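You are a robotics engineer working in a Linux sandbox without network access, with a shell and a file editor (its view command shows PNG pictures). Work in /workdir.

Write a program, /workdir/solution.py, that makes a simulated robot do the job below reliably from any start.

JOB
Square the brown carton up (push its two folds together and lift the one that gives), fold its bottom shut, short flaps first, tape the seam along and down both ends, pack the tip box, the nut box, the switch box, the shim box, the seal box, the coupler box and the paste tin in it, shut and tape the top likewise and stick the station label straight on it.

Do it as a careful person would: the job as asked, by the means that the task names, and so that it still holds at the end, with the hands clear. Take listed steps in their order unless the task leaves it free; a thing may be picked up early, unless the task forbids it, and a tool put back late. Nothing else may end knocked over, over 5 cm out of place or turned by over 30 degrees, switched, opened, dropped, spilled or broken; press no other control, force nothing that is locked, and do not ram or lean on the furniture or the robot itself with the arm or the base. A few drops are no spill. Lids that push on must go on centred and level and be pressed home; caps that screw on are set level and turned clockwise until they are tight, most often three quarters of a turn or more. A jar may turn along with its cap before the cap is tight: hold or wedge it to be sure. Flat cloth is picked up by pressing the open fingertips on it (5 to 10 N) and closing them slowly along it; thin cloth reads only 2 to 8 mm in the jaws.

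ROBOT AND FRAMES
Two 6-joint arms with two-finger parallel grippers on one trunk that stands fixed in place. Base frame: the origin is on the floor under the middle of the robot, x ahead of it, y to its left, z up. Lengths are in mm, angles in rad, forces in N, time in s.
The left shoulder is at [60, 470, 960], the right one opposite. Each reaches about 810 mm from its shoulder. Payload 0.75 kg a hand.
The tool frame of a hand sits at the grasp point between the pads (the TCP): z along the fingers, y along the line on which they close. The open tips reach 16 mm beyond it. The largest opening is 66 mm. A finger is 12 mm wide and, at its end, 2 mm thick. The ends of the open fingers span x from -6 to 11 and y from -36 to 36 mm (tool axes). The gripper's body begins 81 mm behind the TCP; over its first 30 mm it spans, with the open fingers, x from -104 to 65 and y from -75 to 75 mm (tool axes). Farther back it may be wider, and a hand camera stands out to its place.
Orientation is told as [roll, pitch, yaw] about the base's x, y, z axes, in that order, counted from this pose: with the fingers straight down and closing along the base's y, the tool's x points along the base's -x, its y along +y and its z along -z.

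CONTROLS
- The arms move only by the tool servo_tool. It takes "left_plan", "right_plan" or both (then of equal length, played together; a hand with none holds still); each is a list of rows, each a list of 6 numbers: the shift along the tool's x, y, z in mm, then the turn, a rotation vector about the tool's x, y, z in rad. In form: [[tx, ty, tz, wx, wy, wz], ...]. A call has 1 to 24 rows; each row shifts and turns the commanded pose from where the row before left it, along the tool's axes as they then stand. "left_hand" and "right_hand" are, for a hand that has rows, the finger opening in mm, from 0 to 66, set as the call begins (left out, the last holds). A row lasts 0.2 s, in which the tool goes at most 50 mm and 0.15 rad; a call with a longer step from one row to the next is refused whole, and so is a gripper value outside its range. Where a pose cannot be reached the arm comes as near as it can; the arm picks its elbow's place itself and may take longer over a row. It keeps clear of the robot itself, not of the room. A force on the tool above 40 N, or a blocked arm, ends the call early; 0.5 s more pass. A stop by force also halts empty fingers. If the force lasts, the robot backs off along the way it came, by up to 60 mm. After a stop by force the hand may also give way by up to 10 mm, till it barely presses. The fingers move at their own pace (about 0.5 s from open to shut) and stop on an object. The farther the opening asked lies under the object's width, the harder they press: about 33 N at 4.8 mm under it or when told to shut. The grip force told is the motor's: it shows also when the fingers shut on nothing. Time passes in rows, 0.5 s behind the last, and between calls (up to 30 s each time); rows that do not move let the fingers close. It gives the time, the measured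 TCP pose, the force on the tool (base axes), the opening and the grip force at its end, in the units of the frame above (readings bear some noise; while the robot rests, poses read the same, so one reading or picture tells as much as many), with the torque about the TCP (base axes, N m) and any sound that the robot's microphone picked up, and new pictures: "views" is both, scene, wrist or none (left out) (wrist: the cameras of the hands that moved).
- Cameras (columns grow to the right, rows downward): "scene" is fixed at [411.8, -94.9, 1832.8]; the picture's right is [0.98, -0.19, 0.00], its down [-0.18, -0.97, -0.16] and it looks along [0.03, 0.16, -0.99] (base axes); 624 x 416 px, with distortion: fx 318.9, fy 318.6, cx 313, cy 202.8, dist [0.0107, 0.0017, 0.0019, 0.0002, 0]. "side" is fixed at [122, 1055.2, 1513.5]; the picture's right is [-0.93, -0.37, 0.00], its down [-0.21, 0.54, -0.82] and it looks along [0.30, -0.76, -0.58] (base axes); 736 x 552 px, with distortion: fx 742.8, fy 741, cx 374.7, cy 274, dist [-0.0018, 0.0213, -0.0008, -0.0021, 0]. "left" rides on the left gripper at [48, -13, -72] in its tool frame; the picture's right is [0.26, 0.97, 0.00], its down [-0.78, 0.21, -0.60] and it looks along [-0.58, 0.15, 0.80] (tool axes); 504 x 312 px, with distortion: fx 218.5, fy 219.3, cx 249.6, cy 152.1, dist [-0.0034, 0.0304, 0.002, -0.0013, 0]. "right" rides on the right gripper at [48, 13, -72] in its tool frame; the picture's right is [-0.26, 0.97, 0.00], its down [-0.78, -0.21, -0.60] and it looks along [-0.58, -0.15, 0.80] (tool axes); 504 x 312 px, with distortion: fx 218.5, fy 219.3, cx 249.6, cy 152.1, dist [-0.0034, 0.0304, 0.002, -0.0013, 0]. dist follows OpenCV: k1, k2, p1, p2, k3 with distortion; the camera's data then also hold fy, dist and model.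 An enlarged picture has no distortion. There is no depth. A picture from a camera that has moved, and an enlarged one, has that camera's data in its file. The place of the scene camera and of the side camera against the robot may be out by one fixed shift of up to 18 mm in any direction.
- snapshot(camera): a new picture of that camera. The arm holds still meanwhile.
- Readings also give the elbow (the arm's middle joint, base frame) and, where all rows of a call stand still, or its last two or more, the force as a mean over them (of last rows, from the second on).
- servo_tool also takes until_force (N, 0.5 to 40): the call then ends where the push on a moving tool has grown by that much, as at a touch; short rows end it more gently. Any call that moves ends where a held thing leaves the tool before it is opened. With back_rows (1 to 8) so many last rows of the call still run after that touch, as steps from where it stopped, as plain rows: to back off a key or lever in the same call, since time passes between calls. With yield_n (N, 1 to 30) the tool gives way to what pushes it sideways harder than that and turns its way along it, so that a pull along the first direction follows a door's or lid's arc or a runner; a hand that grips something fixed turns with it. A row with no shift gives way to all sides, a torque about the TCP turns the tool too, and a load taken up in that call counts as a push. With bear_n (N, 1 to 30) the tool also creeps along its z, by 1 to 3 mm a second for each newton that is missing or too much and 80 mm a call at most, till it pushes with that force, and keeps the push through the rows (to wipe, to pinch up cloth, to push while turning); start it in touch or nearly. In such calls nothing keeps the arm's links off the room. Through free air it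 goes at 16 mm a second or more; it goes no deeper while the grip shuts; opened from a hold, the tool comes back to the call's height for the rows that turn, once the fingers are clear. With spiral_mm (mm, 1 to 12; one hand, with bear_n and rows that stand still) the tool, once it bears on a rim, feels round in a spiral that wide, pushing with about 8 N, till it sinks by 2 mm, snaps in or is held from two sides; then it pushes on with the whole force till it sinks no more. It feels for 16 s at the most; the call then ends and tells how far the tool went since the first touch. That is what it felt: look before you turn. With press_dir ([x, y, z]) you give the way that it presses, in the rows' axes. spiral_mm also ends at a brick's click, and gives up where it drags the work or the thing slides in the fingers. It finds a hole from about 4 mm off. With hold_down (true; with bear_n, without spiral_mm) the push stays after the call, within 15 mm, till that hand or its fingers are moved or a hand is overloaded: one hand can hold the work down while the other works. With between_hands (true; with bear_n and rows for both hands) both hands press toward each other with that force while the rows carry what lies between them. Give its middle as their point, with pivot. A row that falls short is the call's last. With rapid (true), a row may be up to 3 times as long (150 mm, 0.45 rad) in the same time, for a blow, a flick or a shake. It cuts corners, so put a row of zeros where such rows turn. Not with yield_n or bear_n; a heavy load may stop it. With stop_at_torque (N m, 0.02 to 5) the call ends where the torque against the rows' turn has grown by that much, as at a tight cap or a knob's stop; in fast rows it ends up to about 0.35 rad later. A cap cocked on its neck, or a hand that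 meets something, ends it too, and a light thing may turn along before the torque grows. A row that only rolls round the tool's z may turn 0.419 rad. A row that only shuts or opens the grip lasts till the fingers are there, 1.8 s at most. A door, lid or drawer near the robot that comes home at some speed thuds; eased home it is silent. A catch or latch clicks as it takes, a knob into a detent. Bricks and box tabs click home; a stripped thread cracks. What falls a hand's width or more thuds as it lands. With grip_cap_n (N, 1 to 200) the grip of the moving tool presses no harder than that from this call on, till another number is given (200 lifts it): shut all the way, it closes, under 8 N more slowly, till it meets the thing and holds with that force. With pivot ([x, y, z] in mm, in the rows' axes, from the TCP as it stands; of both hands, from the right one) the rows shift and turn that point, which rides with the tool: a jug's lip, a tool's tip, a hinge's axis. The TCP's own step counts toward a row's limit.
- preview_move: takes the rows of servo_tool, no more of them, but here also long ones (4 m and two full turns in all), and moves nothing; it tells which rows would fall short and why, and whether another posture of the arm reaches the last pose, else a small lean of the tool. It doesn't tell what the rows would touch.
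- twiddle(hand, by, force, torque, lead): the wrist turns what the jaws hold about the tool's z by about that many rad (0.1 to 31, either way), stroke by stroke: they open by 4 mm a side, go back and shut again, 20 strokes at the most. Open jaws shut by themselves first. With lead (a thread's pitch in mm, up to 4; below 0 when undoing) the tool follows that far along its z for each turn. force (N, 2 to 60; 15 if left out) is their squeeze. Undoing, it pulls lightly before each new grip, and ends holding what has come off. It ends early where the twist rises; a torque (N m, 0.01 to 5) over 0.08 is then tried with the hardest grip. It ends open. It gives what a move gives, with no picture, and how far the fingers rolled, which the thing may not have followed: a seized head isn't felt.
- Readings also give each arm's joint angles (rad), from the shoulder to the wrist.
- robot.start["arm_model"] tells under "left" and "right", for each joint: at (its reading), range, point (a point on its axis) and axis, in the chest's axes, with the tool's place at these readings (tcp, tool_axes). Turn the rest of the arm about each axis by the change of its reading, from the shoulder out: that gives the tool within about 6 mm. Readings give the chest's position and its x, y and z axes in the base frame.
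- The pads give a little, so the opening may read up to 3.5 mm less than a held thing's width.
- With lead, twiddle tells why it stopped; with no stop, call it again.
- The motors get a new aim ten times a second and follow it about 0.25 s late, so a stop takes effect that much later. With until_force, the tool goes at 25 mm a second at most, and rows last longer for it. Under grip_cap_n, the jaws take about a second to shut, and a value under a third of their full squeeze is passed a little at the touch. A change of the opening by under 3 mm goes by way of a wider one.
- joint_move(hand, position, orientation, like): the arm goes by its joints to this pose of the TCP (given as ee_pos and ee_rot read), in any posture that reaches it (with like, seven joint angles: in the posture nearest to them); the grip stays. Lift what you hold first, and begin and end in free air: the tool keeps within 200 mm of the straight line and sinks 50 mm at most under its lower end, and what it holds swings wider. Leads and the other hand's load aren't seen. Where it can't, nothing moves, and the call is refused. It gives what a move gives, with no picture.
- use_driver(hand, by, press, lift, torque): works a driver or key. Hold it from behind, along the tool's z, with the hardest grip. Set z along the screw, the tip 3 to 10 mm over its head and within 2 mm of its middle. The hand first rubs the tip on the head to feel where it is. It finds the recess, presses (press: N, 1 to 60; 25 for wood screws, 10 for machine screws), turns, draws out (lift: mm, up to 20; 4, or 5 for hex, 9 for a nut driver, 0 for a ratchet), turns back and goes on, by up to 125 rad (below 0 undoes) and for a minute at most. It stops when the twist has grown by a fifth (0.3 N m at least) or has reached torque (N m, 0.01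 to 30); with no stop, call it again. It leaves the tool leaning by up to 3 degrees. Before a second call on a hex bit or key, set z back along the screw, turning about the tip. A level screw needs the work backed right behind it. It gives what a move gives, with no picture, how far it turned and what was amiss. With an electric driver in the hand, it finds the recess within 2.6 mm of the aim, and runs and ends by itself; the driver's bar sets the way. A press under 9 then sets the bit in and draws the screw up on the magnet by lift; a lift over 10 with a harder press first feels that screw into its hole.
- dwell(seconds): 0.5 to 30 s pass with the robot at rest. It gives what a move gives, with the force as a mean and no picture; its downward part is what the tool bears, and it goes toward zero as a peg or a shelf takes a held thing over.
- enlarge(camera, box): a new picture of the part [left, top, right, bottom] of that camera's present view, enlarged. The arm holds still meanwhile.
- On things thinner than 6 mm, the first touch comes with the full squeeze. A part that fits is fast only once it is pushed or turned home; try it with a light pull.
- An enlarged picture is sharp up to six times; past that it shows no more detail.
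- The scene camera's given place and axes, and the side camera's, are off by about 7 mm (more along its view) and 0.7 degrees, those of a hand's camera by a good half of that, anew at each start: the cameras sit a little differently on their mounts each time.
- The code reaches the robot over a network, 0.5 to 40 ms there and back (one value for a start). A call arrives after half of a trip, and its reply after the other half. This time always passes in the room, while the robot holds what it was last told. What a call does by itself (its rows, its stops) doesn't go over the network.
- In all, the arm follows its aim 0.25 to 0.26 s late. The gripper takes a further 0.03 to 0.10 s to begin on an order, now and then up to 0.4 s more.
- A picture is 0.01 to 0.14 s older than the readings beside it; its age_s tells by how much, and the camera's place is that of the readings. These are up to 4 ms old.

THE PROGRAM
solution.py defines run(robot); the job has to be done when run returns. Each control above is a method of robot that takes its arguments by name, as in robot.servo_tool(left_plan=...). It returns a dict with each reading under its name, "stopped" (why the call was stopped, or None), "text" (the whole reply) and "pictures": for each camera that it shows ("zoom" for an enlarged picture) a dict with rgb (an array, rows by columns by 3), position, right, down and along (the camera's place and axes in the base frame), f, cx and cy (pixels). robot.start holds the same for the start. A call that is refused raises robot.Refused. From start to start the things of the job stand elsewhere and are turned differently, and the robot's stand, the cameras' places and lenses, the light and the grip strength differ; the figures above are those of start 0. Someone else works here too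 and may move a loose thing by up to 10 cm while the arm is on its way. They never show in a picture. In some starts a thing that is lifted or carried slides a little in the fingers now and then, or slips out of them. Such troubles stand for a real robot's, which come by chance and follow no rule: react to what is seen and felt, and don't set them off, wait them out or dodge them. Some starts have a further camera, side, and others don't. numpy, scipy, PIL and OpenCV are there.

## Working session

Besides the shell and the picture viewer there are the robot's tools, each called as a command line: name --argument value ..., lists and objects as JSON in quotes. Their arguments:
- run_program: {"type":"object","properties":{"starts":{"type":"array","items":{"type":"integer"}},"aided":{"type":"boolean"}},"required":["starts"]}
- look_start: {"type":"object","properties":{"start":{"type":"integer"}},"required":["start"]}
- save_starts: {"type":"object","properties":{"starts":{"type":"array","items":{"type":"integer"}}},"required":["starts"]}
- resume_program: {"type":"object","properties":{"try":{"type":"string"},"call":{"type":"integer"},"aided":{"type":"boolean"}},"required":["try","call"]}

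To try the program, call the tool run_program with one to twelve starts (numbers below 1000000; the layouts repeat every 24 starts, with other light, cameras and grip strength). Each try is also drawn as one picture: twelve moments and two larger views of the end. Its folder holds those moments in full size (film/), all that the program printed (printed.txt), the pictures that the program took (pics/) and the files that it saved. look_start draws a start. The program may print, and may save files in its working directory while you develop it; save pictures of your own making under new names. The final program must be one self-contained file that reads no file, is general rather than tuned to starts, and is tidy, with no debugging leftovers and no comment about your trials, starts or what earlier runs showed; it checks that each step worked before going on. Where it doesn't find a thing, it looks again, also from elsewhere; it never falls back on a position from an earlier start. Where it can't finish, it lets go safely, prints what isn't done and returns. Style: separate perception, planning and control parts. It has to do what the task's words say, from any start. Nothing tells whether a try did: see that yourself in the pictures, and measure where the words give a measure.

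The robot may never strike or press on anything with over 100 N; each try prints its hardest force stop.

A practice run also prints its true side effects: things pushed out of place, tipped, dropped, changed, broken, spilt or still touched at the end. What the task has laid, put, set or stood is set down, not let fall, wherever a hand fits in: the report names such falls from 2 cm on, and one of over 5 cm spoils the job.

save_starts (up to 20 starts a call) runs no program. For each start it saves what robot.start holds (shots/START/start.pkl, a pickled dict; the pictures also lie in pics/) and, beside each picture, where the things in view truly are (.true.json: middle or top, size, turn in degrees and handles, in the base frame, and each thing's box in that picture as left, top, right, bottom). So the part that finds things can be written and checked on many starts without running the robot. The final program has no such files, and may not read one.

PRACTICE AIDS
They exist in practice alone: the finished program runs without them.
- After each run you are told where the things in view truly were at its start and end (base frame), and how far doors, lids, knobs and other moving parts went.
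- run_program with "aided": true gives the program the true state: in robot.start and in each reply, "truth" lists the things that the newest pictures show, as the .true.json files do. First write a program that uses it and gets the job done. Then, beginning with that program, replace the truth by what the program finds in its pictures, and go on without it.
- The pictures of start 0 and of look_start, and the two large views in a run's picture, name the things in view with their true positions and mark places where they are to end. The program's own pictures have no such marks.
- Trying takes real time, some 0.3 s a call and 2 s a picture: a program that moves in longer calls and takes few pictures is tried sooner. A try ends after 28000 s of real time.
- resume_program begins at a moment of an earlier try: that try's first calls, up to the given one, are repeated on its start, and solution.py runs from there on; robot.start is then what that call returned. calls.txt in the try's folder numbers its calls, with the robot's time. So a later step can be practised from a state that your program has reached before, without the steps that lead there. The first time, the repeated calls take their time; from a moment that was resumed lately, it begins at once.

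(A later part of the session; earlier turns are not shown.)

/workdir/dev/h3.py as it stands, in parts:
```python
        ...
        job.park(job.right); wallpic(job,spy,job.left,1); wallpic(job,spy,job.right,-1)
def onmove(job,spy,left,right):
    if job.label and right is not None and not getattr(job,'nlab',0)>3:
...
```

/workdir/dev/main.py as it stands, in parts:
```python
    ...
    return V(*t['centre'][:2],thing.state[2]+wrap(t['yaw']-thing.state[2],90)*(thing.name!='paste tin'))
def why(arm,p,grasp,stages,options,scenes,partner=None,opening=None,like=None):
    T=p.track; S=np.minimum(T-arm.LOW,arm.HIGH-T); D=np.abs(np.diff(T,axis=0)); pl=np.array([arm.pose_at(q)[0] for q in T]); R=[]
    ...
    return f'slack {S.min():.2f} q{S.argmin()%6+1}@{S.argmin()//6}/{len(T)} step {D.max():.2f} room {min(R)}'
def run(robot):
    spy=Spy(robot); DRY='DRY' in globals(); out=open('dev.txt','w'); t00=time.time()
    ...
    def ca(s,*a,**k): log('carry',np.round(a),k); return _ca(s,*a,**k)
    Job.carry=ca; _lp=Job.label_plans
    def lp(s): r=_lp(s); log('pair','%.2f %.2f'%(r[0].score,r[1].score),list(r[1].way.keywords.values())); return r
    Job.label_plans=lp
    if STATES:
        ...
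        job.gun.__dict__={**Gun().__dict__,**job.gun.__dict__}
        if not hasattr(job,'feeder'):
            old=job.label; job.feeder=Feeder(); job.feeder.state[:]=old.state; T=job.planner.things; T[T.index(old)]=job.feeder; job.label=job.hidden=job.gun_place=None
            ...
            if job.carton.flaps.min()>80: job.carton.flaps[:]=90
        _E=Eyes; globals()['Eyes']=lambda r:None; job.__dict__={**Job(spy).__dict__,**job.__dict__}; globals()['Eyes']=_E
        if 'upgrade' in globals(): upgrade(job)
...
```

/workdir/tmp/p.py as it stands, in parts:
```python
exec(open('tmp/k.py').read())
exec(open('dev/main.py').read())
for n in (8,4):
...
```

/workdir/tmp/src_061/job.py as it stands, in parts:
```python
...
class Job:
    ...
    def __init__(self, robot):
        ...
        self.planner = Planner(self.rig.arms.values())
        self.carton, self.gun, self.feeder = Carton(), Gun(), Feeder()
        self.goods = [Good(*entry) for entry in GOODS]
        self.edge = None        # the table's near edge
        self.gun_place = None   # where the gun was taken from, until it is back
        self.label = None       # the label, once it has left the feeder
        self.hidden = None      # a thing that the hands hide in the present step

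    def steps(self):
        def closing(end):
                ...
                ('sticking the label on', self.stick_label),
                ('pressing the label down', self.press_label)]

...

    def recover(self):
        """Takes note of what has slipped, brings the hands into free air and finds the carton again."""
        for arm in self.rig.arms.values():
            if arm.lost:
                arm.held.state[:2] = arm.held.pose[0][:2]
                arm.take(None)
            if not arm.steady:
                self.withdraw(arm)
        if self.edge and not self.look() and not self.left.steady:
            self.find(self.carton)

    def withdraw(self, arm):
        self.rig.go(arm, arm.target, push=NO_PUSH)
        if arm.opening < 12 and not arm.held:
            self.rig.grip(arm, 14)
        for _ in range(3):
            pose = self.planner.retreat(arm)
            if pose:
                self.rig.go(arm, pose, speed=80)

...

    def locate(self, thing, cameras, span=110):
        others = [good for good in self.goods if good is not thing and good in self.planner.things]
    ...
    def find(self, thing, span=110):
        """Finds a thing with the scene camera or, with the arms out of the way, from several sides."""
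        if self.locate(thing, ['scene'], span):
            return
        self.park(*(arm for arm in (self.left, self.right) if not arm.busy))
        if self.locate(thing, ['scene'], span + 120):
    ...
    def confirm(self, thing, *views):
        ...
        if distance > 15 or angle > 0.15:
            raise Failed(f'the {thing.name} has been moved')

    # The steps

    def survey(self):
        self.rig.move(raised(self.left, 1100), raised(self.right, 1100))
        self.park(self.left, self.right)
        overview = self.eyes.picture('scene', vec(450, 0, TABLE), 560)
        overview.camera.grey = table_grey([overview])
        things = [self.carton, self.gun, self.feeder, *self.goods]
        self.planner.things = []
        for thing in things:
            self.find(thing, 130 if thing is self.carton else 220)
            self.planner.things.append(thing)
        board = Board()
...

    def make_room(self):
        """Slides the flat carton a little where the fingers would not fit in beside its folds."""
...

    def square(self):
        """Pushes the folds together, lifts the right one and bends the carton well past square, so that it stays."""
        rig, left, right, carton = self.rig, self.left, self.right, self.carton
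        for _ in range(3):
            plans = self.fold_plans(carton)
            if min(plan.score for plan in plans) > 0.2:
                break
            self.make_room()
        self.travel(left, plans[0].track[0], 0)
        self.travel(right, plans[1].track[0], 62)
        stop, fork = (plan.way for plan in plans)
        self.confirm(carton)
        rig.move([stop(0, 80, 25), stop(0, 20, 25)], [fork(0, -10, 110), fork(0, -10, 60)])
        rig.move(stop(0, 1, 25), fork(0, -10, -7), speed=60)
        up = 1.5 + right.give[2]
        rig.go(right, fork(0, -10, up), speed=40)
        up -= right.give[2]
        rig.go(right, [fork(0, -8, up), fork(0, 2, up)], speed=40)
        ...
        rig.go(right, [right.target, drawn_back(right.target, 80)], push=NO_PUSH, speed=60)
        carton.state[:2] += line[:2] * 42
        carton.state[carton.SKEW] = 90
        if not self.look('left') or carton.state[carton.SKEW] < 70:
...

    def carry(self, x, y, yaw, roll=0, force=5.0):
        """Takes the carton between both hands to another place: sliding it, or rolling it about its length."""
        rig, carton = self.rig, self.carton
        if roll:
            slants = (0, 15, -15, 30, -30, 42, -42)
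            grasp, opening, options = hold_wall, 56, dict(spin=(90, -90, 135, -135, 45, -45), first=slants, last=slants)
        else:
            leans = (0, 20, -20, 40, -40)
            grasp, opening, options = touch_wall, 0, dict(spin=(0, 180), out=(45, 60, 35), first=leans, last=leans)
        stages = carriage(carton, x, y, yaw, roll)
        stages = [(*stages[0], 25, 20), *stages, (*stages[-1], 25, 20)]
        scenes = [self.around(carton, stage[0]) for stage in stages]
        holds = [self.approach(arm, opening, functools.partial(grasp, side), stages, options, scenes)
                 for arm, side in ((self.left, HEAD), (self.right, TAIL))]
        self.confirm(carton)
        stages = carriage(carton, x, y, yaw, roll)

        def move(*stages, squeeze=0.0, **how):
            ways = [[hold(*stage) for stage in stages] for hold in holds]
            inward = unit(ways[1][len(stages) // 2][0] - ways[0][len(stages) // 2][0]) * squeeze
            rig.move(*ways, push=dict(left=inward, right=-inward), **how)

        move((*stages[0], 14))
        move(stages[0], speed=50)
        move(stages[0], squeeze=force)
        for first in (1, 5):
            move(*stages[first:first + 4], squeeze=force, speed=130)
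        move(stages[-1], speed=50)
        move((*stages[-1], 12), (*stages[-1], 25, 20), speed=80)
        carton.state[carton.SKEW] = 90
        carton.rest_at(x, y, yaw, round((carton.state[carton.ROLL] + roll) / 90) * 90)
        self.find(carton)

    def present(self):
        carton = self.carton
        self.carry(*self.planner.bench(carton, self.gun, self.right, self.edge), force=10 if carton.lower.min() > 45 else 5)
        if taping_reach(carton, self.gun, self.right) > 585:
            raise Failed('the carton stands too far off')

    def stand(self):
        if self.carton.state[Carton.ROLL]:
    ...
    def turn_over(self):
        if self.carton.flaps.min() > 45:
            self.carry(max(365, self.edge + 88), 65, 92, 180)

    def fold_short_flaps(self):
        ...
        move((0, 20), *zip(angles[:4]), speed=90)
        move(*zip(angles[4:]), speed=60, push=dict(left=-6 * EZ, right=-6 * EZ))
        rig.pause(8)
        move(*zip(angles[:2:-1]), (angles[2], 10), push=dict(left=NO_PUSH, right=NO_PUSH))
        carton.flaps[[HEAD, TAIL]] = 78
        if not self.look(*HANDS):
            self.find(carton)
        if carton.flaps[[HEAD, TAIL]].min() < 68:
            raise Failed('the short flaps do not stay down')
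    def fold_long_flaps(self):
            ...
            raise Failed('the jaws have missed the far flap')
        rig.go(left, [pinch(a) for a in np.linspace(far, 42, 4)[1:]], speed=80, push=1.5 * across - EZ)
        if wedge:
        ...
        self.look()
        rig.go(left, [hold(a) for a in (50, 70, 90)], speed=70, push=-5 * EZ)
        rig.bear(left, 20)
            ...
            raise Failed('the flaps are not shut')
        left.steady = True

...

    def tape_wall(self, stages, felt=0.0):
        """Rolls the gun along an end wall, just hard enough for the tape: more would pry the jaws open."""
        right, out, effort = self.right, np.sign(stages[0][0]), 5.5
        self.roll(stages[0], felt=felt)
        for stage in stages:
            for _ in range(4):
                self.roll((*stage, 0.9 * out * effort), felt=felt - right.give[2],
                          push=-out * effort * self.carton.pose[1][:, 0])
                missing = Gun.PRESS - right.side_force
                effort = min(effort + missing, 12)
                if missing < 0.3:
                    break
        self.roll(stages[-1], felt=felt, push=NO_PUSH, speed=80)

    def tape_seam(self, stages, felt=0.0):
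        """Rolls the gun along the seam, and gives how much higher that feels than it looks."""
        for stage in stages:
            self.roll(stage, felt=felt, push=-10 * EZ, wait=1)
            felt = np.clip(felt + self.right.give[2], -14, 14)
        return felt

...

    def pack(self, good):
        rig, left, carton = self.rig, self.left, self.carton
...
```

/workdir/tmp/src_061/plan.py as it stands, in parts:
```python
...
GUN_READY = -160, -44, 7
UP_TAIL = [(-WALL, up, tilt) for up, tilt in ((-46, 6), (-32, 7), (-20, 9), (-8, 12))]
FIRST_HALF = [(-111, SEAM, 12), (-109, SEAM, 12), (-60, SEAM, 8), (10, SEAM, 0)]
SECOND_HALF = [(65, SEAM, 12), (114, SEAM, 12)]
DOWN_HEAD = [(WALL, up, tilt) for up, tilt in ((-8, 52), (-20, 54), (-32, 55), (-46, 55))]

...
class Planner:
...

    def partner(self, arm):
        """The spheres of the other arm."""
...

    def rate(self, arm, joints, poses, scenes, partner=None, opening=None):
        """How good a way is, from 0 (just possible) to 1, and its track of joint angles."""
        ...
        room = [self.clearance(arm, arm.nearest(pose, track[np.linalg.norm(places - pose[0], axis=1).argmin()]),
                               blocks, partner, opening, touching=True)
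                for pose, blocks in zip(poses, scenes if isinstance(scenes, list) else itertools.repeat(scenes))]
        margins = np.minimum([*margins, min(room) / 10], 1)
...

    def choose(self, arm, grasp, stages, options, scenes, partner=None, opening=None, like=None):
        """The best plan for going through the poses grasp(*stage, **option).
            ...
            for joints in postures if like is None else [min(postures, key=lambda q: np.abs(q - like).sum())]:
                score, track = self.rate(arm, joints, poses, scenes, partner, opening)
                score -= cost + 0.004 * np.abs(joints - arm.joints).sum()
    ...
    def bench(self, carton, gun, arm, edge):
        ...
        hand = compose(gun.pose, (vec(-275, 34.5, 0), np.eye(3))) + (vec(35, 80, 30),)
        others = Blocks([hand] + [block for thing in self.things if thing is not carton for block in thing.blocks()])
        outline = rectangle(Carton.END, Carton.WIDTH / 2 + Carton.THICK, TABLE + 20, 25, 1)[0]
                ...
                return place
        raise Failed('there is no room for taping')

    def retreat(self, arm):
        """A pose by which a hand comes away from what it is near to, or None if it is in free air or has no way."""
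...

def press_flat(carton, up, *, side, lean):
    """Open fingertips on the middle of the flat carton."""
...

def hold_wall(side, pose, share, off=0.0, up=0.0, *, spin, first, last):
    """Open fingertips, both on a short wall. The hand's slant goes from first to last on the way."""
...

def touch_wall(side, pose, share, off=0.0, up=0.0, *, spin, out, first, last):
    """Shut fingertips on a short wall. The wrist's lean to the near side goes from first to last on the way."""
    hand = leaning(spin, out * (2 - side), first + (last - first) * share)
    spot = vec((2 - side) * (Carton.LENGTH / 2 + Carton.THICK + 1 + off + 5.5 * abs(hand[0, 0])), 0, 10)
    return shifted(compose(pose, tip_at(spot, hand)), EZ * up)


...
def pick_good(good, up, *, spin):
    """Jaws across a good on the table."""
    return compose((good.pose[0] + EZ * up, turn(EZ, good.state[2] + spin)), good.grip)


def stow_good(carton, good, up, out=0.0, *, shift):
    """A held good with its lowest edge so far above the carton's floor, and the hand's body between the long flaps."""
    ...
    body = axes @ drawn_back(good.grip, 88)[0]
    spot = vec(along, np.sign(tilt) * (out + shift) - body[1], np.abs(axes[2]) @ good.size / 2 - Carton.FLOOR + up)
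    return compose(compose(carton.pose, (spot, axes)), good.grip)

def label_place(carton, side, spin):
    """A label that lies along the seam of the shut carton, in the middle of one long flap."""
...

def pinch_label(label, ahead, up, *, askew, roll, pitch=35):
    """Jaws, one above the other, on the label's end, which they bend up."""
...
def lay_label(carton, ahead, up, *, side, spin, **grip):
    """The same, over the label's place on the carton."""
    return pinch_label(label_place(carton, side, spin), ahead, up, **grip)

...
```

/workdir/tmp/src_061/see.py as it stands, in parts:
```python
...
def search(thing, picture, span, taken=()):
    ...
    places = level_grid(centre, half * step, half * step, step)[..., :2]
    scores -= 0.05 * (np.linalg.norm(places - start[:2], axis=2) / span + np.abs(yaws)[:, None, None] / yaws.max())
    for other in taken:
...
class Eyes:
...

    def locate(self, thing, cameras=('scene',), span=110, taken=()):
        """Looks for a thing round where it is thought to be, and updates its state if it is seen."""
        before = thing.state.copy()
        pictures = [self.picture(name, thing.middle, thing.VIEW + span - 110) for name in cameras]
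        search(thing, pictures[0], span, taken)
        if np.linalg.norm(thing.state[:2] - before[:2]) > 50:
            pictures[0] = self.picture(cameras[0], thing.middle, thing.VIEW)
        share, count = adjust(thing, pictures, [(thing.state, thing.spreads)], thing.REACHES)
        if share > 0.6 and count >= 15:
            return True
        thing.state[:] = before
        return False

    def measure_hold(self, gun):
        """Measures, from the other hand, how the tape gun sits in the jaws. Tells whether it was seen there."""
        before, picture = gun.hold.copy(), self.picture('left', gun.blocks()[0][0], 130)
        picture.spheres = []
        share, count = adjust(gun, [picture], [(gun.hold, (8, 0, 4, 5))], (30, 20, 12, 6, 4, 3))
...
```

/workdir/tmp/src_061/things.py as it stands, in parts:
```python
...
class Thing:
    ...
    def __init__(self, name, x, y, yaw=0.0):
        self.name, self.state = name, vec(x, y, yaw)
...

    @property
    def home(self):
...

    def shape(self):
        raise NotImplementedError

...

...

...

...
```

View /workdir/tmp/a.png

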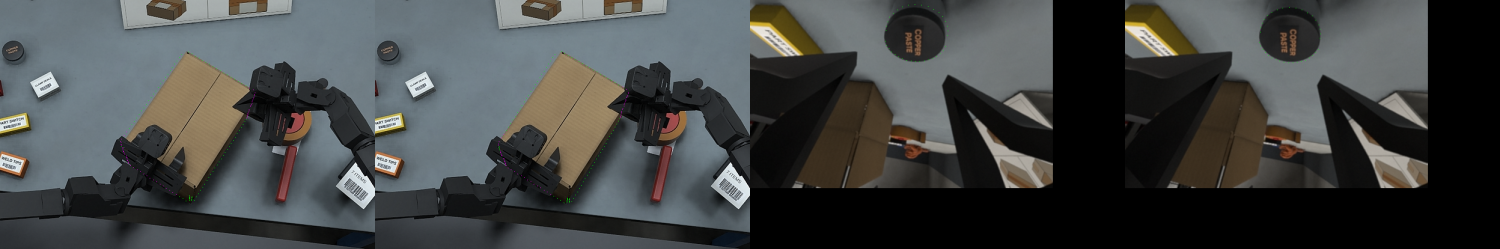

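```bash
cd /workdir && cat > tmp/e1.py <<'E'
exec(open('tmp/ed.py').read())
# ---- things
sub('things',"""        self.arm = None     # the arm that holds it, with the tool at the pose grip in the thing's frame
""","""        self.arm = None     # the arm that holds it, with the tool at the pose grip in the thing's frame
        self.upset = False  # whether it has had a mishap since it was last seen
""")
sub('things',"""    def mark(self, points, normals, colour):""",'''    def variants(self):
        """Copies in the other shapes that it may have after a mishap."""
        return []

    def mark(self, points, normals, colour):''')
between('things','class Good(Thing):','class Gun(Thing):','''# Where a good is packed: its place along the carton, the hand's lean toward the head, and its tilt toward the far side.
# The hand's body fills the carton's width, so only a tilt takes the fingers off the middle line.
Slot = namedtuple('Slot', 'along lean tilt')


class Good(Thing):
    """A box with a white label on its top."""

    VIEW, GRID, YAWS = 160, 2, np.arange(-90, 90, 7.5)
    MASS, DEPTH = 0.1, 18.0     # DEPTH: how far the fingertips reach down its sides
    SPINS = (0, 180)            # the ways round in which the jaws can take it

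    def __init__(self, name, size, colour, slot):
        super().__init__(name, 470, 340)
        self.size, self.colour, self.slot = vec(*size), colour, slot
        self.upright = True

    @property
    def height(self):
        return self.size[2] / 2

    @property
    def grip(self):
        return tip_at(EZ * max(self.height - self.DEPTH, 7 - self.height), leaning(180, self.slot.lean, 0))

    @property
    def opening(self):
        return min(self.size[1] + 18, 66)

    def shape(self):
        return [(np.zeros(3), np.eye(3), self.size / 2)]

    def spheres(self):
        radius = self.size.min() / 2
        return np.array([(*(self.size / 2 - radius) * (i, j, -1), radius + 1) for i in (-1, 1) for j in (-1, 1)])

    def variants(self):
        others = [copy.deepcopy(self) for _ in range(3)]
        for other, order in zip(others, ([2, 1, 0], [2, 0, 1], [1, 0, 2])):
            other.size, other.upright = np.sort(self.size)[order], False
        return others

    def marks(self, eye):
        x, y, z = self.size / 2
        if not self.upright:
            return [Blocks(self.blocks()).outline(eye, self.colour, 6)]
        if self.colour == 'white':
            return [self.mark(*rectangle(x, y, z, 9), 'white')]
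        points, normals = rectangle(0.9 * x, 0.76 * y, z, 9)
        return [self.mark(points, -normals, self.colour)]


class Tin(Good):
    """The round tin."""

    YAWS, SPINS, LID = np.zeros(1), range(0, 360, 30), 8.0
    spreads = vec(6, 6, 0)

    def variants(self):
        return []

    def marks(self, eye):
        points, normals = circle(EZ * self.height, self.size[0] / 2, 36)
        points[normals @ self.pose[1].T @ (eye - self.pose[0]) > 0, 2] -= self.LID
        return [self.mark(points, normals, self.colour)]


def packing_list():
    return [Good('tip box', (62, 42, 32), 'orange', Slot(76, -15, -26)),
            Good('nut box', (62, 45, 36), 'blue', Slot(76, -15, 9)),
            Good('switch box', (75, 36, 28), 'yellow', Slot(0, 12, 27)),
            Good('shim box', (60, 45, 22), 'green', Slot(0, 12, -28)),
            Good('seal box', (55, 45, 30), 'white', Slot(-75, 30, 26)),
            Good('coupler box', (70, 40, 30), 'red', Slot(0, 12, 1)),
            Tin('paste tin', (52, 52, 34), 'dark', Slot(-75, 30, -12))]


''')
sub('things',"    VIEW, GRID = 250, 4\n","    VIEW, GRID, YAWS = 250, 4, np.arange(-75, 76, 3)\n")
sub('things',"""        flaps = np.select([self.flaps == 90, self.flaps > 10], [0, 10], 3)
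""","""        flaps = 10 * (self.flaps % 90 > 0)
""")
sub('things',"""    def flap(self, side, angle=None):
        \"\"\"The frame of an upper flap in the base frame.\"\"\"
        return compose(self.pose, self.hinge(side, self.flaps[side] if angle is None else angle))

""",'''    def variants(self):
        others = [copy.deepcopy(self) for _ in range(5) if self.state[self.ROLL] and not self.flaps.any()]
        for other, skew in zip(others, (2, 20, 42, 65, 90)):
            other.state[self.SKEW] = skew
        return others

''')
sub('things',"""    def rest_at(self, x, y, yaw, roll):""",'''    def let_go(self):
        """Takes note that flaps which are neither held nor taped spring back."""
        if self.flaps.min() < 90:
            self.flaps[:] -= (self.flaps > (60, 85, 60, 85)) * vec(35, 12, 35, 12)

    def rest_at(self, x, y, yaw, roll):''')
sub('things',"""    def moved(self, x, y, yaw):""",'''    def footprint(self, pose=None):
        """Points round it, a little above the table."""
        place, axes = pose or self.pose
        level = turn(EZ, azimuth(axes[:, 0]))
        halves = np.max([np.abs((centre - place) @ level) + np.abs(level.T @ frame) @ half
                         for centre, frame, half in self.blocks(pose)], 0)
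        return place * (1, 1, 0) + rectangle(*halves[:2], TABLE + 15, 25, 1)[0] @ level.T

    def moved(self, x, y, yaw):''')
# ---- see
sub('see',"np.abs(yaws)[:, None, None] / yaws.max())","np.abs(yaws)[:, None, None] / 60)")
between('see','    def locate(self, thing','    def measure_hold','''    def locate(self, thing, cameras=('scene',), span=110, taken=()):
        """Looks for a thing round where it is thought to be, and updates it if it is seen."""
        pictures = [self.picture(name, thing.middle, thing.VIEW + span - 110) for name in cameras]
        best, needed = None, 0.6
        for guess in [copy.deepcopy(thing)] + thing.variants() * thing.upset:
            search(guess, pictures[0], span, taken)
            views = pictures.copy()
            if np.linalg.norm(guess.state[:2] - thing.state[:2]) > 50:
                views[0] = self.picture(cameras[0], guess.middle, guess.VIEW)
            share, count = adjust(guess, views, [(guess.state, guess.spreads)], guess.REACHES)
            if share > needed and count >= 15:
                best, needed = guess, share + 0.03
        if best:
            vars(thing).update(vars(best), upset=False)
        return bool(best)

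''')
# ---- plan
sub('plan',"((-46, 6), (-32, 7), (-20, 9), (-8, 12))]","((-49, 6), (-38, 7), (-28, 8), (-20, 9), (-14, 10), (-9, 12))]")
sub('plan',"((-8, 52), (-20, 54), (-32, 55), (-46, 55))]","((-8, 52), (-20, 54), (-32, 55), (-46, 55), (-52, 55), (-58, 55))]")
sub('plan',"def rate(self, arm, joints, poses, scenes, partner=None, opening=None):","def rate(self, arm, joints, poses, scenes, partner=None, opening=None, touching=True):")
sub('plan',"blocks, partner, opening, touching=True)\n                for pose","blocks, partner, opening, touching)\n                for pose")
sub('plan',"def choose(self, arm, grasp, stages, options, scenes, partner=None, opening=None, like=None):","def choose(self, arm, grasp, stages, options, scenes, like=None, **how):")
sub('plan',"self.rate(arm, joints, poses, scenes, partner, opening)","self.rate(arm, joints, poses, scenes, **how)")
sub('plan',"""    def partner(self, arm):""",'''    def beside(self, thing, extra=()):
        """What else stands on the table."""
        return Blocks([*extra, *(block for other in self.things if other is not thing for block in other.blocks())])

    def partner(self, arm):''')
between('plan',"        others = Blocks([hand] +","        raise Failed('there is no room for taping')","""        others = self.beside(carton, [hand])
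        xs = max(375, edge + 110) + np.arange(0, 61, 15)
        for place in sorted(itertools.product(xs, range(-130, -39, 10), range(135, 156, 5)), key=strain):
            if all(others.distance(carton.footprint(pose)).min() > 14 * share
                   for pose, share in carriage(carton, *place, 0)[:1:-1]):
                return place
""")
sub('plan',"""    def retreat(self, arm):""",'''    def free_place(self, thing, slides, ease):
        """A copy of a thing after the least of the slides (x, y, yaw) that leaves it clear and easy to work on."""
        others = self.beside(thing)
        for slide in sorted(slides, key=lambda slide: np.linalg.norm(np.multiply(slide, (1, 1, 5)))):
            way = [thing.moved(*thing.state[:3] + np.multiply(slide, share)) for share in (0, 0.5, 1)]
            first, middle, last = (others.distance(stop.footprint()).min() for stop in way)
            if last > 8 and middle > min(first, 0) and ease(way[-1]) > 0.45:
                return way[-1]
        raise Failed(f'there is no room round the {thing.name}')

    def retreat(self, arm):''')
between('plan',"def press_flat(","def hold_wall(",'''def press_top(thing, up, *, side, lean):
    """Fingertips on the middle of a thing's top."""
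    x, y, z = thing.pose[0]
    return tip_at((x, y, 2 * z - TABLE + up), aim(thing.state[2] + side, 90 - lean))


def stop_fold(carton, inward, up, lean, *, along):
    """Shut fingers standing on the table at the lying carton's left fold."""
    place, axes = carton.pose
    fold = (carton.LENGTH + carton.WIDTH * cosd(carton.state[carton.SKEW])) / 2
    spot = vec(*place[:2], TABLE + up) + axes @ vec(fold + 11 - inward, 0, along)
    return tip_at(spot, aim(carton.state[2], 90 + lean))


def fork_fold(carton, skew, inward, up=0.0, *, along):
    """Open jaws with the lower tip at the lying carton's right fold, as that rises to the given angle."""
    place, axes = carton.pose
    hinge = (carton.WIDTH * cosd(carton.state[carton.SKEW]) - carton.LENGTH) / 2
    skew = max(skew, carton.state[carton.SKEW] - 2)
    spot = vec(hinge + inward - carton.WIDTH * cosd(skew), carton.THICK + up + carton.WIDTH * sind(skew), along)
    hand = aim(carton.state[2], np.interp(skew, (0, 15, 45, 95, 135), (75, 72, 60, 60, 45)), 90)
    return tip_at(vec(*place[:2], TABLE) + axes @ spot, hand, (0, -31, TIP))


''')
sub('plan','''spin, out, first, last):
    """Shut fingertips on a short wall. The wrist's lean to the near side goes from first to last on the way."""
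    hand = leaning(spin, out * (2 - side), first + (last - first) * share)''','''spin, out, first, last):
    """Shut fingertips on a short wall.

    On the way, the wrist's outward lean runs through out, and its lean to the near side goes from first to last.
    """
    hand = leaning(spin, np.interp(share, (0.6, 1), out) * (2 - side), first + (last - first) * share)''')
sub('plan',"def stow_good(carton, good, up, out=0.0, *, shift):","def stow_good(carton, good, up, out=0.0):")
sub('plan',"np.sign(tilt) * (out + shift)","np.sign(tilt) * (out - 2)")
# ---- job
sub('job',"[Good(*entry) for entry in GOODS]","packing_list()")
sub('job',"""        self.hidden = None      # a thing that the hands hide in the present step
""","""        self.hidden = None      # a thing that the hands hide in the present step
        self.touched = None     # the thing that the hands have gone to work on in the present step
""")
sub('job',"""                ('pressing the label down', self.press_label)]""","""                ('pressing the label down', self.press_label),
                ('having the label straight', self.check_label)]""")
sub('job',"tries=5","tries=8")
sub('job',"        self.hidden = None\n        for count","        self.hidden = self.touched = None\n        for count")
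between('job',"    def recover(self):","    def withdraw",'''    def recover(self):
        """Takes note of what has slipped, brings the hands into free air and finds the things in work again."""
        for arm in self.rig.arms.values():
            if arm.lost:
                self.touched = arm.held
                arm.held.state[:2] = (arm.held.state[:2] + arm.held.pose[0][:2]) / 2
                arm.take(None)
            if not arm.steady:
                self.withdraw(arm)
        if self.touched and not self.touched.arm:
            self.touched.upset, self.touched = True, None
        self.carton.let_go()
        if self.edge and not self.look() and not self.left.steady:
            self.find(self.carton)
        for thing in self.planner.things[1:]:
            if thing.upset:
                self.find(thing)

''')
sub('job',"        if self.locate(thing, ['scene'], span):\n            return\n        self.park","        if not thing.upset and self.locate(thing, ['scene'], span):\n            return\n        self.park")
sub('job',"""            raise Failed(f'the {thing.name} has been moved')
""",'''            raise Failed(f'the {thing.name} has been moved')
        self.touched = thing

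    def drag(self, arm, opening, thing, goal):
        """Slides a thing over the table to where its copy goal is, with the fingertips on its top."""
        press = self.approach(arm, opening, press_top, [(thing, 50), (thing, 0), (goal, 0), (goal, 50)],
                              dict(side=(0, -45, 90, -90, 180), lean=(10, 20, 30)))
        self.confirm(thing, ['scene'], [arm.name])
        self.rig.go(arm, press(thing, 0), speed=60)
        self.rig.go(arm, [press(thing, -2), press(goal, -2)], push=-6 * EZ, speed=60)
        self.rig.go(arm, [press(goal, 0), press(goal, 90)], push=NO_PUSH)
        thing.state[:] = goal.state
        self.find(thing)
''')
between('job',"    def make_room(self):","        self.travel(left, plans[0].track[0], 0)",'''    def square(self):
        """Pushes the folds together, lifts the right one and bends the carton well past square, so that it stays."""
        rig, left, right, carton = self.rig, self.left, self.right, self.carton

        def ease(carton):
            return min(plan.score for plan in self.fold_plans(carton))

        if carton.state[carton.SKEW] > 75:
            return
        for _ in range(2):
            if ease(carton) < 0.2:
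                slides = itertools.product(range(-25, 76, 25), range(-24, 25, 12), (0, -6, 6))
                self.drag(right, 66, carton, self.planner.free_place(carton, slides, ease))
        plans = self.fold_plans(carton)
        if ease(carton) < -0.6:
            raise Failed('there is no room round the carton')
''')
sub('job',"""        carton.state[:2] += line[:2] * 42
""","""        carton.state[:2] += line[:2] * (85 * cosd(carton.state[carton.SKEW]) - 43)
""")
between('job',"    def carry(self, x","    def stand(self):",'''    def carry(self, x, y, yaw, roll=0, force=5.0):
        """Takes the carton between both hands to another place: sliding it, or rolling it about its length."""
        rig, carton = self.rig, self.carton
        if roll:
            grasp, opening, leans = hold_wall, 56, (0, 15, -15, 30, -30, 42, -42)
            options = dict(spin=(90, -90, 135, -135, 45, -45), first=leans, last=leans)
        else:
            grasp, opening, leans = touch_wall, 0, (0, 20, -20, 40, -40)
            options = dict(spin=(0, 180), out=((45, 45), (60, 60), (35, 35), (60, 35)), first=leans, last=leans)
        stages = carriage(carton, x, y, yaw, roll)
        stages = [(*stages[0], 25, 20), *stages, (*stages[-1], 25, 20)]
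        scenes = [self.around(carton, stage[0]) for stage in stages]
        holds = [self.approach(arm, opening, functools.partial(grasp, side), stages, options, scenes)
                 for arm, side in ((self.left, HEAD), (self.right, TAIL))]
        self.confirm(carton)
        stages = carriage(carton, x, y, yaw, roll)

        def move(*stages, squeeze=0.0, **how):
            ways = [[hold(*stage) for stage in stages] for hold in holds]
            inward = unit(ways[1][len(stages) // 2][0] - ways[0][len(stages) // 2][0]) * squeeze
            rig.move(*ways, push=dict(left=inward, right=-inward), **how)

        move((*stages[0], 14))
        move(stages[0], speed=50)
        move(stages[0], squeeze=force)
        try:
            for first in (1, 5):
                move(*stages[first:first + 4], squeeze=force, speed=130)
        finally:
            (place, axes), done = min(stages, key=lambda stage: np.dot(gap(holds[1](*stage), rig.right.pose), (1, 99)))
            carton.state[carton.SKEW] = 90
            carton.rest_at(*place[:2], azimuth(axes[:, 0]), round((carton.state[carton.ROLL] + roll * done) / 90) * 90)
        move(stages[-1], speed=50)
        move((*stages[-1], 12), (*stages[-1], 25, 20), speed=80)
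        self.find(carton)

    def present(self):
        carton, packed = self.carton, self.carton.lower.any()
        for reach in (575, 585, 595):
            self.carry(*self.planner.bench(carton, self.gun, self.right, self.edge), force=16 if packed else 5)
            if taping_reach(carton, self.gun, self.right) < reach:
                return
        raise Failed('the carton stands too far off')

''')
sub('job',"""        if self.carton.flaps.min() > 45:
            self.carry(max(365, self.edge + 88), 65, 92, 180)""","""        if self.carton.flaps.any():
            self.carry(max(365, self.edge + 88), 65, 92, 180 - self.carton.state[Carton.ROLL])""")
sub('job',"""        move(*zip(angles[4:]), speed=60, push=dict(left=-6 * EZ, right=-6 * EZ))
""","""        carton.flaps[[HEAD, TAIL]] = 78
        move(*zip(angles[4:]), speed=60, push=dict(left=-6 * EZ, right=-6 * EZ))
""")
sub('job',"""        carton.flaps[[HEAD, TAIL]] = 78
        if not self.look(*HANDS):""","""        if not self.look(*HANDS):""")
sub('job',".min() < 68:",".min() < 62:")
sub('job',"""        rig.go(left, [pinch(a) for a in np.linspace(far, 42, 4)[1:]]""","""        carton.flaps[FAR] = max(far, 12)
        rig.go(left, [pinch(a) for a in np.linspace(far, 42, 4)[1:]]""")
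between('job',"        rig.go(left, [hold(a) for a in (50, 70, 90)]","        left.steady = True",'''        carton.flaps[FAR] = 88
        rig.go(left, [hold(a) for a in (50, 70, 90)], speed=70, push=-5 * EZ)
        rig.bear(left, 20)
        rig.go(right, [fold(90, 10), drawn_back(fold(90, 40), 80)], push=NO_PUSH)
        if abs(left.pose[0][2] - hold(90)[0][2]) > 9:
            raise Failed('the flaps are not shut')
        carton.flaps[:] = 90
        self.look()
''')
between('job',"    def tape_wall(self","    def tape_seam",'''    def tape_wall(self, stages, felt=0.0):
        """Rolls the gun along an end wall, just hard enough for the tape: more would pry the jaws open.

        The last two stages are left out once enough tape has been heard to come off the roll.
        """
        right, out, effort, sag = self.right, np.sign(stages[0][0]), 5.5, 0.0
        self.roll(stages[0], felt=felt)
        for stage in stages:
            for _ in range(4):
                sag += 0.6 * (right.give[2] - sag)
                self.roll((*stage, 0.9 * out * effort), felt=felt - sag, push=-out * effort * self.carton.pose[1][:, 0])
                missing = Gun.PRESS - right.side_force
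                effort = min(effort + missing, 12)
                if missing < 0.3:
                    break
            if stage in stages[-3:] and self.rig.heard.count('rip') >= 3:
                break
        self.roll(stage, felt=felt - sag / 2, push=NO_PUSH, speed=80)

''')
between('job',"    def pack(self, good):","def run(robot):",'''    def pick_plan(self, good, copied=None):
        return self.planner.choose(self.left, functools.partial(pick_good, copied or good), [(70,), (0,)],
                                   dict(spin=good.SPINS), self.planner.obstacles([good]),
                                   opening=good.opening, touching=False)

    def pick_up(self, good):
        """Takes a good off the table. One that leaves the fingers no room is drawn clear first."""
        rig, left = self.rig, self.left
        if self.pick_plan(good).score < 0:
            slides = [(x, y, 0) for x in range(-90, 91, 30) for y in range(-90, 121, 30)
                      if good.state[0] + x > self.edge + 45]
            goal = self.planner.free_place(good, slides, lambda copied: self.pick_plan(good, copied).score)
            self.drag(left, 14, good, goal)
        plan = self.pick_plan(good)
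        if plan.score < -0.2:
            raise Failed(f'there is no room round the {good.name}')
        self.travel(left, plan.track[0], good.opening)
        self.confirm(good, ['left'], ['scene'])
        rig.go(left, [plan.way(45), plan.way(0)], speed=80)
        rig.grip(left, 0)
        if abs(left.opening + 2 - good.size[1]) > 5:
            rig.grip(left, 66)
            raise Failed(f'the jaws have missed the {good.name}')
        left.take(good)
        rig.go(left, plan.way(70))

    def pack(self, good):
        """Sets a good down in its slot, unless it has slipped out of the jaws into the carton."""
        rig, left, carton = self.rig, self.left, self.carton
        self.park(self.right)
        if not good.arm:
            if carton.holds(good):
                return
            self.pick_up(good)
        self.look()
        stow = self.approach(left, None, functools.partial(stow_good, carton, good), [(210,), (120,), (60,), (12,)], {})
        self.confirm(carton, ['scene'], ['scene', 'left'])
        rig.go(left, [stow(200), stow(50)], speed=110)
        rest, tilt = rig.lower(left, stow, (38, 28, 18, 10, 4, -2, -8)), abs(good.slot.tilt)
        good.state[:] = *good.pose[0][:2], carton.state[2]
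        left.take(None)
        self.planner.things.remove(good)
        rig.go(left, stow(rest - 2, tilt / 4), good.size[1] + 8 + tilt / 3, wait=2)
        rig.go(left, [stow(rest + 35, tilt / 4), stow(210)])

    def return_good(self):
        """Sets a held good back on the table."""
        good = self.left.held
        if good:
            lay = self.approach(self.left, None, functools.partial(pick_good, good), [(70,), (20,)],
                                dict(spin=good.SPINS))
            self.rig.lower(self.left, lay, (20, 10, 4, -2))
            self.left.take(None)
            self.rig.grip(self.left, 66)
            self.rig.go(self.left, lay(70))

    def peel_plan(self, pinch):
        return self.planner.choose(self.right, functools.partial(pinch_label, self.feeder, **pinch),
                                   [(-45, 50), (-29, 0), (0, 0), (-20, 110)], dict(pitch=(35, 42)),
                                   self.planner.obstacles(), opening=30)

    def lay_plan(self, pinch):
        return self.planner.choose(self.right, functools.partial(lay_label, self.carton, **pinch),
                                   [(40, 130), (2, 14), (-40, 16)], dict(spin=(180, 0), side=(1, -1), pitch=(35, 42)),
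                                   self.planner.obstacles(), opening=20)

    def peel_label(self):
        """Peels the label off the feeder, with a pinch that also serves to lay it down."""
        rig, right = self.rig, self.right

        def ease(pinch):
            score = self.peel_plan(pinch).score
            return min(score, self.lay_plan(pinch).score, 0.7) if score > -0.6 else score

        self.find(self.carton)
        pinch = max((dict(askew=askew, roll=roll) for askew in (0, 20, -20, 35, -35, 50, -50, 65, -65)
                     for roll in (90, -90)), key=ease)
        if ease(pinch) < -0.6:
            raise Failed('the right hand has no room to work')
        peel, self.laying = self.peel_plan(pinch), self.lay_plan(pinch)
        self.travel(right, peel.track[0], 30)
        self.confirm(self.feeder, ['scene'], ['right'])
        rig.go(right, [peel.way(-29, 0), peel.way(0, 0)], speed=60)
        rig.grip(right, 0)
        rig.go(right, peel.way(-20, 5), speed=25)
        self.label.grip, self.touched = tip_at(Label.PINCH, aim(pinch['askew'], 0, pinch['roll'])), None
        right.take(self.label)
        rig.go(right, peel.way(-20, 110), speed=75)

    def stick_label(self):
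        """Touches the label's hanging end down on the carton and lays the rest after it."""
        rig, right, label = self.rig, self.right, self.label
        if not self.laying:
            self.peel_label()
        if label.arm:
            _, lay, track = self.laying
            self.travel(right, track[0])
            self.look()
            label.lie_on(self.carton, lay.keywords['side'], lay.keywords['spin'])
            rig.go(right, lay(43, 90))
            right.take(None)
            rig.go(right, [lay(100 - 99 * cosd(a), 99 * sind(a)) for a in (50, 40, 30, 20, 8)], speed=40)
            rig.grip(right, 20)
            rig.go(right, [lay(-40, 16), lay(-40, 80)], speed=50)
        self.park(right)
        if not self.locate(label, ['scene']) and self.locate(self.feeder, ['scene']):
            self.laying = None
            raise Failed('the label is still on the feeder')
        self.find(label)

    def press_label(self):
        """Dabs the label down, from its middle to its ends."""
        rig, right = self.rig, self.right
        dab = self.approach(right, 40, functools.partial(dab_label, self.label), [(0, 60), (46, 0), (-46, 0)],
                            dict(spin=(0, 180), lean=(0, 15, -15)))
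        for along in (0, 23, 46, -23, -46):
            rig.go(right, [dab(along, 20), dab(along, 6)], speed=90)
            rig.lower(right, functools.partial(dab, along), (-3, -7))
            rig.go(right, dab(along, 20))
        rig.go(right, dab(-46, 80))
        self.park(self.left, right)

    def check_label(self):
        self.find(self.carton)
        self.find(self.label)
        askew = abs(wrap(self.label.state[2] - self.carton.state[2], 180))
        if askew > 8:
            raise Failed(f'the label is {askew:.0f} degrees askew')


''')
sub('job',"""        self.label = None       # the label, once it has left the feeder
""","""        self.laying = None      # the plan for laying the label, once that has left the feeder
""")
sub('job',"self.carton, self.gun, self.feeder = Carton(), Gun(), Feeder()","self.carton, self.gun, self.feeder, self.label = Carton(), Gun(), Feeder(), Label()")
sub('job',"""        peel, self.laying = self.peel_plan(pinch), self.lay_plan(pinch)
""","""        peel, lay = self.peel_plan(pinch), self.lay_plan(pinch)
""")
sub('job',"""        self.label.grip, self.touched = tip_at(Label.PINCH, aim(pinch['askew'], 0, pinch['roll'])), None
""","""        self.laying, self.touched = lay, None
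        self.label.grip = tip_at(Label.PINCH, aim(pinch['askew'], 0, pinch['roll']))
""")
between('things',"    def __init__(self, x, y, yaw, height):","    def shape(self):\n        return [(np.zeros(3), np.eye(3), self.HALF)]",'''    def __init__(self):
        super().__init__('station label', 480, -450)
        self.height, self.grip = 75.0, None

    def lie_on(self, carton, side, spin):
        """Takes note that it lies along the seam of the shut carton, in the middle of one long flap."""
        place, axes = carton.pose
        x, y, z = place + axes @ vec(0, side * (carton.WIDTH / 4 + 1), carton.TOP)
        self.state[:], self.height = (x, y, carton.state[2] + spin), z - TABLE

''')
sub('things',"""    def __init__(self):
        super().__init__(480, -450, 0, 75.0)

""","")
between('plan',"def label_place(","def pinch_label(","")
sub('plan',"""    return pinch_label(label_place(carton, side, spin), ahead, up, **grip)""","""    label = Label()
    label.lie_on(carton, side, spin)
    return pinch_label(label, ahead, up, **grip)""")
sub('things',"""    def let_go(self):""",'''    def holds(self, thing):
        """Whether a thing lies within its walls."""
        return np.all(np.abs(compose(inverse(self.pose), thing.pose)[0][:2]) < (self.LENGTH / 2, self.WIDTH / 2))

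    def let_go(self):''')
sub('plan',"(good.pose[0] + EZ * up, turn","(good.home[0] + EZ * up, turn")
# dev
sub('dev/main.py',"def why(arm,p,grasp,stages,options,scenes,partner=None,opening=None,like=None):","def why(arm,p,grasp,stages,options,scenes,partner=None,opening=None,like=None,touching=True):")
sub('dev/main.py',"""; _lp=Job.label_plans
    def lp(s): r=_lp(s); log('pair','%.2f %.2f'%(r[0].score,r[1].score),list(r[1].way.keywords.values())); return r
    Job.label_plans=lp""","""; _lp=Job.peel_label
    def lp(s): _lp(s); log('pair','%.2f'%s.laying.score,list(s.laying.way.keywords.values()))
    Job.peel_label=lp; _dr=Job.drag
    def dr(s,a,o,t,g): log('pair','DRAG',t.name,(g.state-t.state)[:3]); _dr(s,a,o,t,g)
    Job.drag=dr""")
between('dev/main.py',"        if not hasattr(job,'feeder'):","        _E=Eyes;","")
between('dev/h3.py',"def onmove","","")
add_=open('dev/drypatch.py').read()
if 'listen' not in add_: open('dev/drypatch.py','a').write("Job.listen=lambda *a:None\n")
E
python3 tmp/e1.py && ./mk && ./dryall
```

```text
0: carry [440. -70. 145.] {'force': 5}; carry [440. -60. 150.] {'force': 16}; pair 0.94 [20, 90, 180, 1, 42]; OK t=871 real=23
FAST JOINT left [312.9  78.8 831.1] [ 0.1  0.  -0.1 -0.8 -0.2  0.9]
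pair 0.97 [0, 90, 180, 1, 35]; OK t=889 real=28
1: pair DRAG carton [ 0. 12.  0.]; carry [390 -60 150] {'force': 5}; carry [390 -60 150] {'force': 16}; 19 l0.31 touch_wall; pair 0.67 [-35, -90, 0, 1, 42]; OK t=893 real=28
2: pair DRAG carton [-25.   0.   0.]; carry [375 -60 150] {'force': 5}; carry [390 -50 155] {'force': 16}; 19 l0.07 touch_wall; 19 r0.36 touch_wall; FAST JOINT left [312.7  88.6 832.8] [ 0.1  0.  -0.   0.9 -0.1 -0.7]
3: carry [440. -70. 150.] {'force': 5}; carry [440. -60. 150.] {'force': 16}; pair 0.90 [-20, 90, 0, 1, 42]; OK t=860 real=25
4: carry [442. -50. 150.] {'force': 5}; 14 l0.36 pick_good; 14 l0.36 pick_good; carry [442. -50. 150.] {'force': 16}; 19 r0.39 touch_wall; pair 0.97 [0, 90, 180, 1, 35]; OK t=859 real=23
5: pair DRAG carton [ 0.  0. -6.]; carry [375 -50 155] {'force': 5}; carry [390 -40 150] {'force': 16}; 19 l0.32 touch_wall; pair 0.41 [-50, 90, 0, 1, 42]; OK t=893 real=25
6: carry [390 -60 155] {'force': 5}; carry [390 -50 150] {'force': 16}; 19 l0.31 touch_wall; pair 0.41 [-50, 90, 0, 1, 42]; OK t=884 real=19
7: carry [390 -60 150] {'force': 5}; carry [390 -60 150] {'force': 16}; 19 l0.31 touch_wall; pair 0.67 [-35, -90, 0, 1, 42]; OK t=870 real=16
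8: carry [390 -60 150] {'force': 5}; carry [390 -60 150] {'force': 16}; 19 l0.31 touch_wall; pair 0.98 [0, 90, 180, 1, 35]; OK t=863 real=25
9: carry [375 -60 155] {'force': 5}; carry [390 -50 150] {'force': 16}; 19 l0.31 touch_wall; pair 0.94 [20, 90, 180, 1, 42]; OK t=884 real=26
10: pair DRAG carton [  0. -12.   0.]; carry [390 -60 150] {'force': 5}; 13 l0.39 pick_good; 13 l0.39 pick_good; 15 l-0.19 pick_good; 15 l-0.19 pick_good; pair DRAG seal box [-30.   0.   0.]; carry [390 -60 150] {'force': 16}; 19 l0.31 touch_wall; pair 0.67 [-35, -90, 0, 1, 42]; OK t=895 real=25
11: carry [440. -70. 145.] {'force': 5}; carry [440. -60. 150.] {'force': 16}; 19 r0.33 touch_wall; pair 0.96 [0, 90, 180, 1, 35]; OK t=867 real=23
13: carry [390 -60 150] {'force': 5}; carry [390 -60 150] {'force': 16}; 19 l0.31 touch_wall; pair 0.90 [-20, 90, 0, 1, 42]; OK t=887 real=27
```

```bash
cd /workdir && python3 - <<'E'
exec(open('tmp/ed.py').read())
sub('job',"(35, 35), (60, 35))","(35, 35), (75, 35))")
sub('plan',"np.interp(share, (0.6, 1), out)","np.interp(share, (0.5, 1), out)")
E
./mk && for n in 2 7 11; do ./dry $n v | grep -A5 "STEP 19" | grep -E "plan|FAST" | sed 's/  */ /g' | cut -c1-230; done; ./dry 10 v | grep -A3 "STEP 15" | grep plan | sed 's/  */ /g' | cut -c1-230
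```

```text
plan left 0.07 ('touch_wall', {'spin': 180, 'out': (35, 35), 'first': -20, 'last': 0}, array([ 0.3, 0.4, 2. , 0.8, 1.1, -1.7])) 1.7s slack 0.67 q2@17/20 step 0.39 room (5, 9, 'sph48@[179. 34. 853.]')
plan right 0.36 ('touch_wall', {'spin': 180, 'out': (35, 35), 'first': 0, 'last': 40}, array([0.7, 0.5, 1.9, 0.9, 0.6, 1.5])) 0.4s slack 0.26 q2@19/20 step 0.13 room (5, 9, 'sph28@[ 522. -232. 812.]')
FAST JOINT left [312.7 88.6 832.8] [ 0.1 0. -0. 0.9 -0.1 -0.7]
FAST JOINT left [312.9 78.8 831.1] [ 0.1 0. -0.1 -0.8 -0.2 0.9]
plan left 0.20 ('touch_wall', {'spin': 180, 'out': (75, 35), 'first': -20, 'last': 0}, array([ 0.1, 0.7, 2.1, -1.7, -1.4, 0.6])) 1.7s slack 0.43 q5@0/23 step 0.47 room (4, 7, 'sph48@[199. 104. 833.]')
plan right 0.75 ('touch_wall', {'spin': 0, 'out': (35, 35), 'first': 0, 'last': 20}, array([ 0.7, 0.5, 1.9, 0.9, 0.6, -1.6])) 0.4s slack 0.21 q2@19/20 step 0.11 room (9, 5, 'sph14@[ 436. -126. 838.]')
plan left 0.99 ('pinch_far', {'pitch': 15}, array([ 1.3, 0.3, 2.4, 1. , -1. , -0.4])) 0.0s slack 0.47 q2@14/15 step 0.16 room (11, 3, 'sph52@[119. 71. 882.]')
plan left 0.88 ('touch_wall', {'spin': 180, 'out': (45, 45), 'first': 20, 'last': 0}, array([ 0.4, 0.3, 2.3, -1.3, -0.6, 0.2])) 0.1s slack 0.65 q2@17/20 step 0.32 room (13, 1, 'sph12@[391. 208. 829.]')
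plan right 0.33 ('touch_wall', {'spin': 180, 'out': (35, 35), 'first': 0, 'last': 40}, array([0.6, 0.6, 1.7, 0.8, 0.7, 1.6])) 0.3s slack 0.17 q2@19/20 step 0.12 room (5, 9, 'sph28@[ 556. -253. 812.]')
plan left 0.99 ('pinch_far', {'pitch': 15}, array([ 1.2, 0.3, 2.3, 0.8, -0.9, -0.4])) 0.0s slack 0.46 q2@14/15 step 0.17 room (11, 3, 'sph52@[169. 71. 882.]')
plan left -0.19 ('pick_good', {'spin': 180}, array([ 0.1, 0.4, 1.9, 0.7, 0.9, -1.9])) 0.0s slack 0.64 q2@4/5 step 0.06 room (-2, 1, 'sph15@[499. 329. 779.]')
plan left -0.19 ('pick_good', {'spin': 180}, array([ 0.1, 0.4, 1.9, 0.7, 0.9, -1.9])) 0.0s slack 0.64 q2@4/5 step 0.06 room (-2, 1, 'sph15@[499. 329. 779.]')
plan left 0.94 ('pick_good', {'spin': 180}, array([ 0.2, 0.3, 2. , 0.7, 0.8, -1.9])) 0.0s slack 0.69 q2@4/5 step 0.07 room (22, 1, 'sph19@[473. 337. 792.]')
```

```bash
cd /workdir && python3 - <<'E'
exec(open('tmp/ed.py').read())
sub('job',"(35, 35), (75, 35))","(35, 35), (60, 35))")
sub('plan',"np.interp(share, (0.5, 1), out)","np.interp(share, (0.6, 1), out)")
sub('job',"max(365, self.edge + 88)","max(400, self.edge + 88)")
E
./mk && ./dryall 1 2 5 6 7 8 9 10 13
```

```text
1: pair DRAG carton [ 0. 12.  0.]; carry [390 -60 150] {'force': 5}; carry [390 -60 150] {'force': 16}; 19 l0.39 touch_wall; pair 0.67 [-35, -90, 0, 1, 42]; OK t=888 real=21
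2: pair DRAG carton [-25.   0.   0.]; carry [375 -60 150] {'force': 5}; carry [390 -50 155] {'force': 16}; 19 l0.28 touch_wall; 19 r0.36 touch_wall; pair 0.97 [0, 90, 180, 1, 35]; OK t=894 real=24
5: pair DRAG carton [ 0.  0. -6.]; carry [375 -50 155] {'force': 5}; carry [390 -40 150] {'force': 16}; 19 l0.39 touch_wall; pair 0.41 [-50, 90, 0, 1, 42]; OK t=889 real=27
6: carry [390 -60 155] {'force': 5}; carry [390 -50 150] {'force': 16}; pair 0.41 [-50, 90, 0, 1, 42]; OK t=882 real=30
7: carry [390 -60 150] {'force': 5}; carry [390 -60 150] {'force': 16}; 19 l0.39 touch_wall; pair 0.67 [-35, -90, 0, 1, 42]; OK t=868 real=27
8: carry [390 -60 150] {'force': 5}; carry [390 -60 150] {'force': 16}; 19 l0.39 touch_wall; pair 0.98 [0, 90, 180, 1, 35]; OK t=861 real=30
9: carry [375 -60 155] {'force': 5}; carry [390 -50 150] {'force': 16}; pair 0.94 [20, 90, 180, 1, 42]; OK t=884 real=28
10: pair DRAG carton [  0. -12.   0.]; carry [390 -60 150] {'force': 5}; 13 l0.39 pick_good; 13 l0.39 pick_good; 15 l-0.19 pick_good; 15 l-0.19 pick_good; pair DRAG seal box [-30.   0.   0.]; carry [390 -60 150] {'force': 16}; 19 l0.39 touch_wall; pair 0.67 [-35, -90, 0, 1, 42]; OK t=891 real=26
13: carry [390 -60 150] {'force': 5}; carry [390 -60 150] {'force': 16}; 19 l0.39 touch_wall; pair 0.90 [-20, 90, 0, 1, 42]; OK t=885 real=28
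```

```bash
cd /workdir && ./mk retry h3.py && rm -rf tmp/src_062 && cp -r src tmp/src_062
```

```text
(no output)
```

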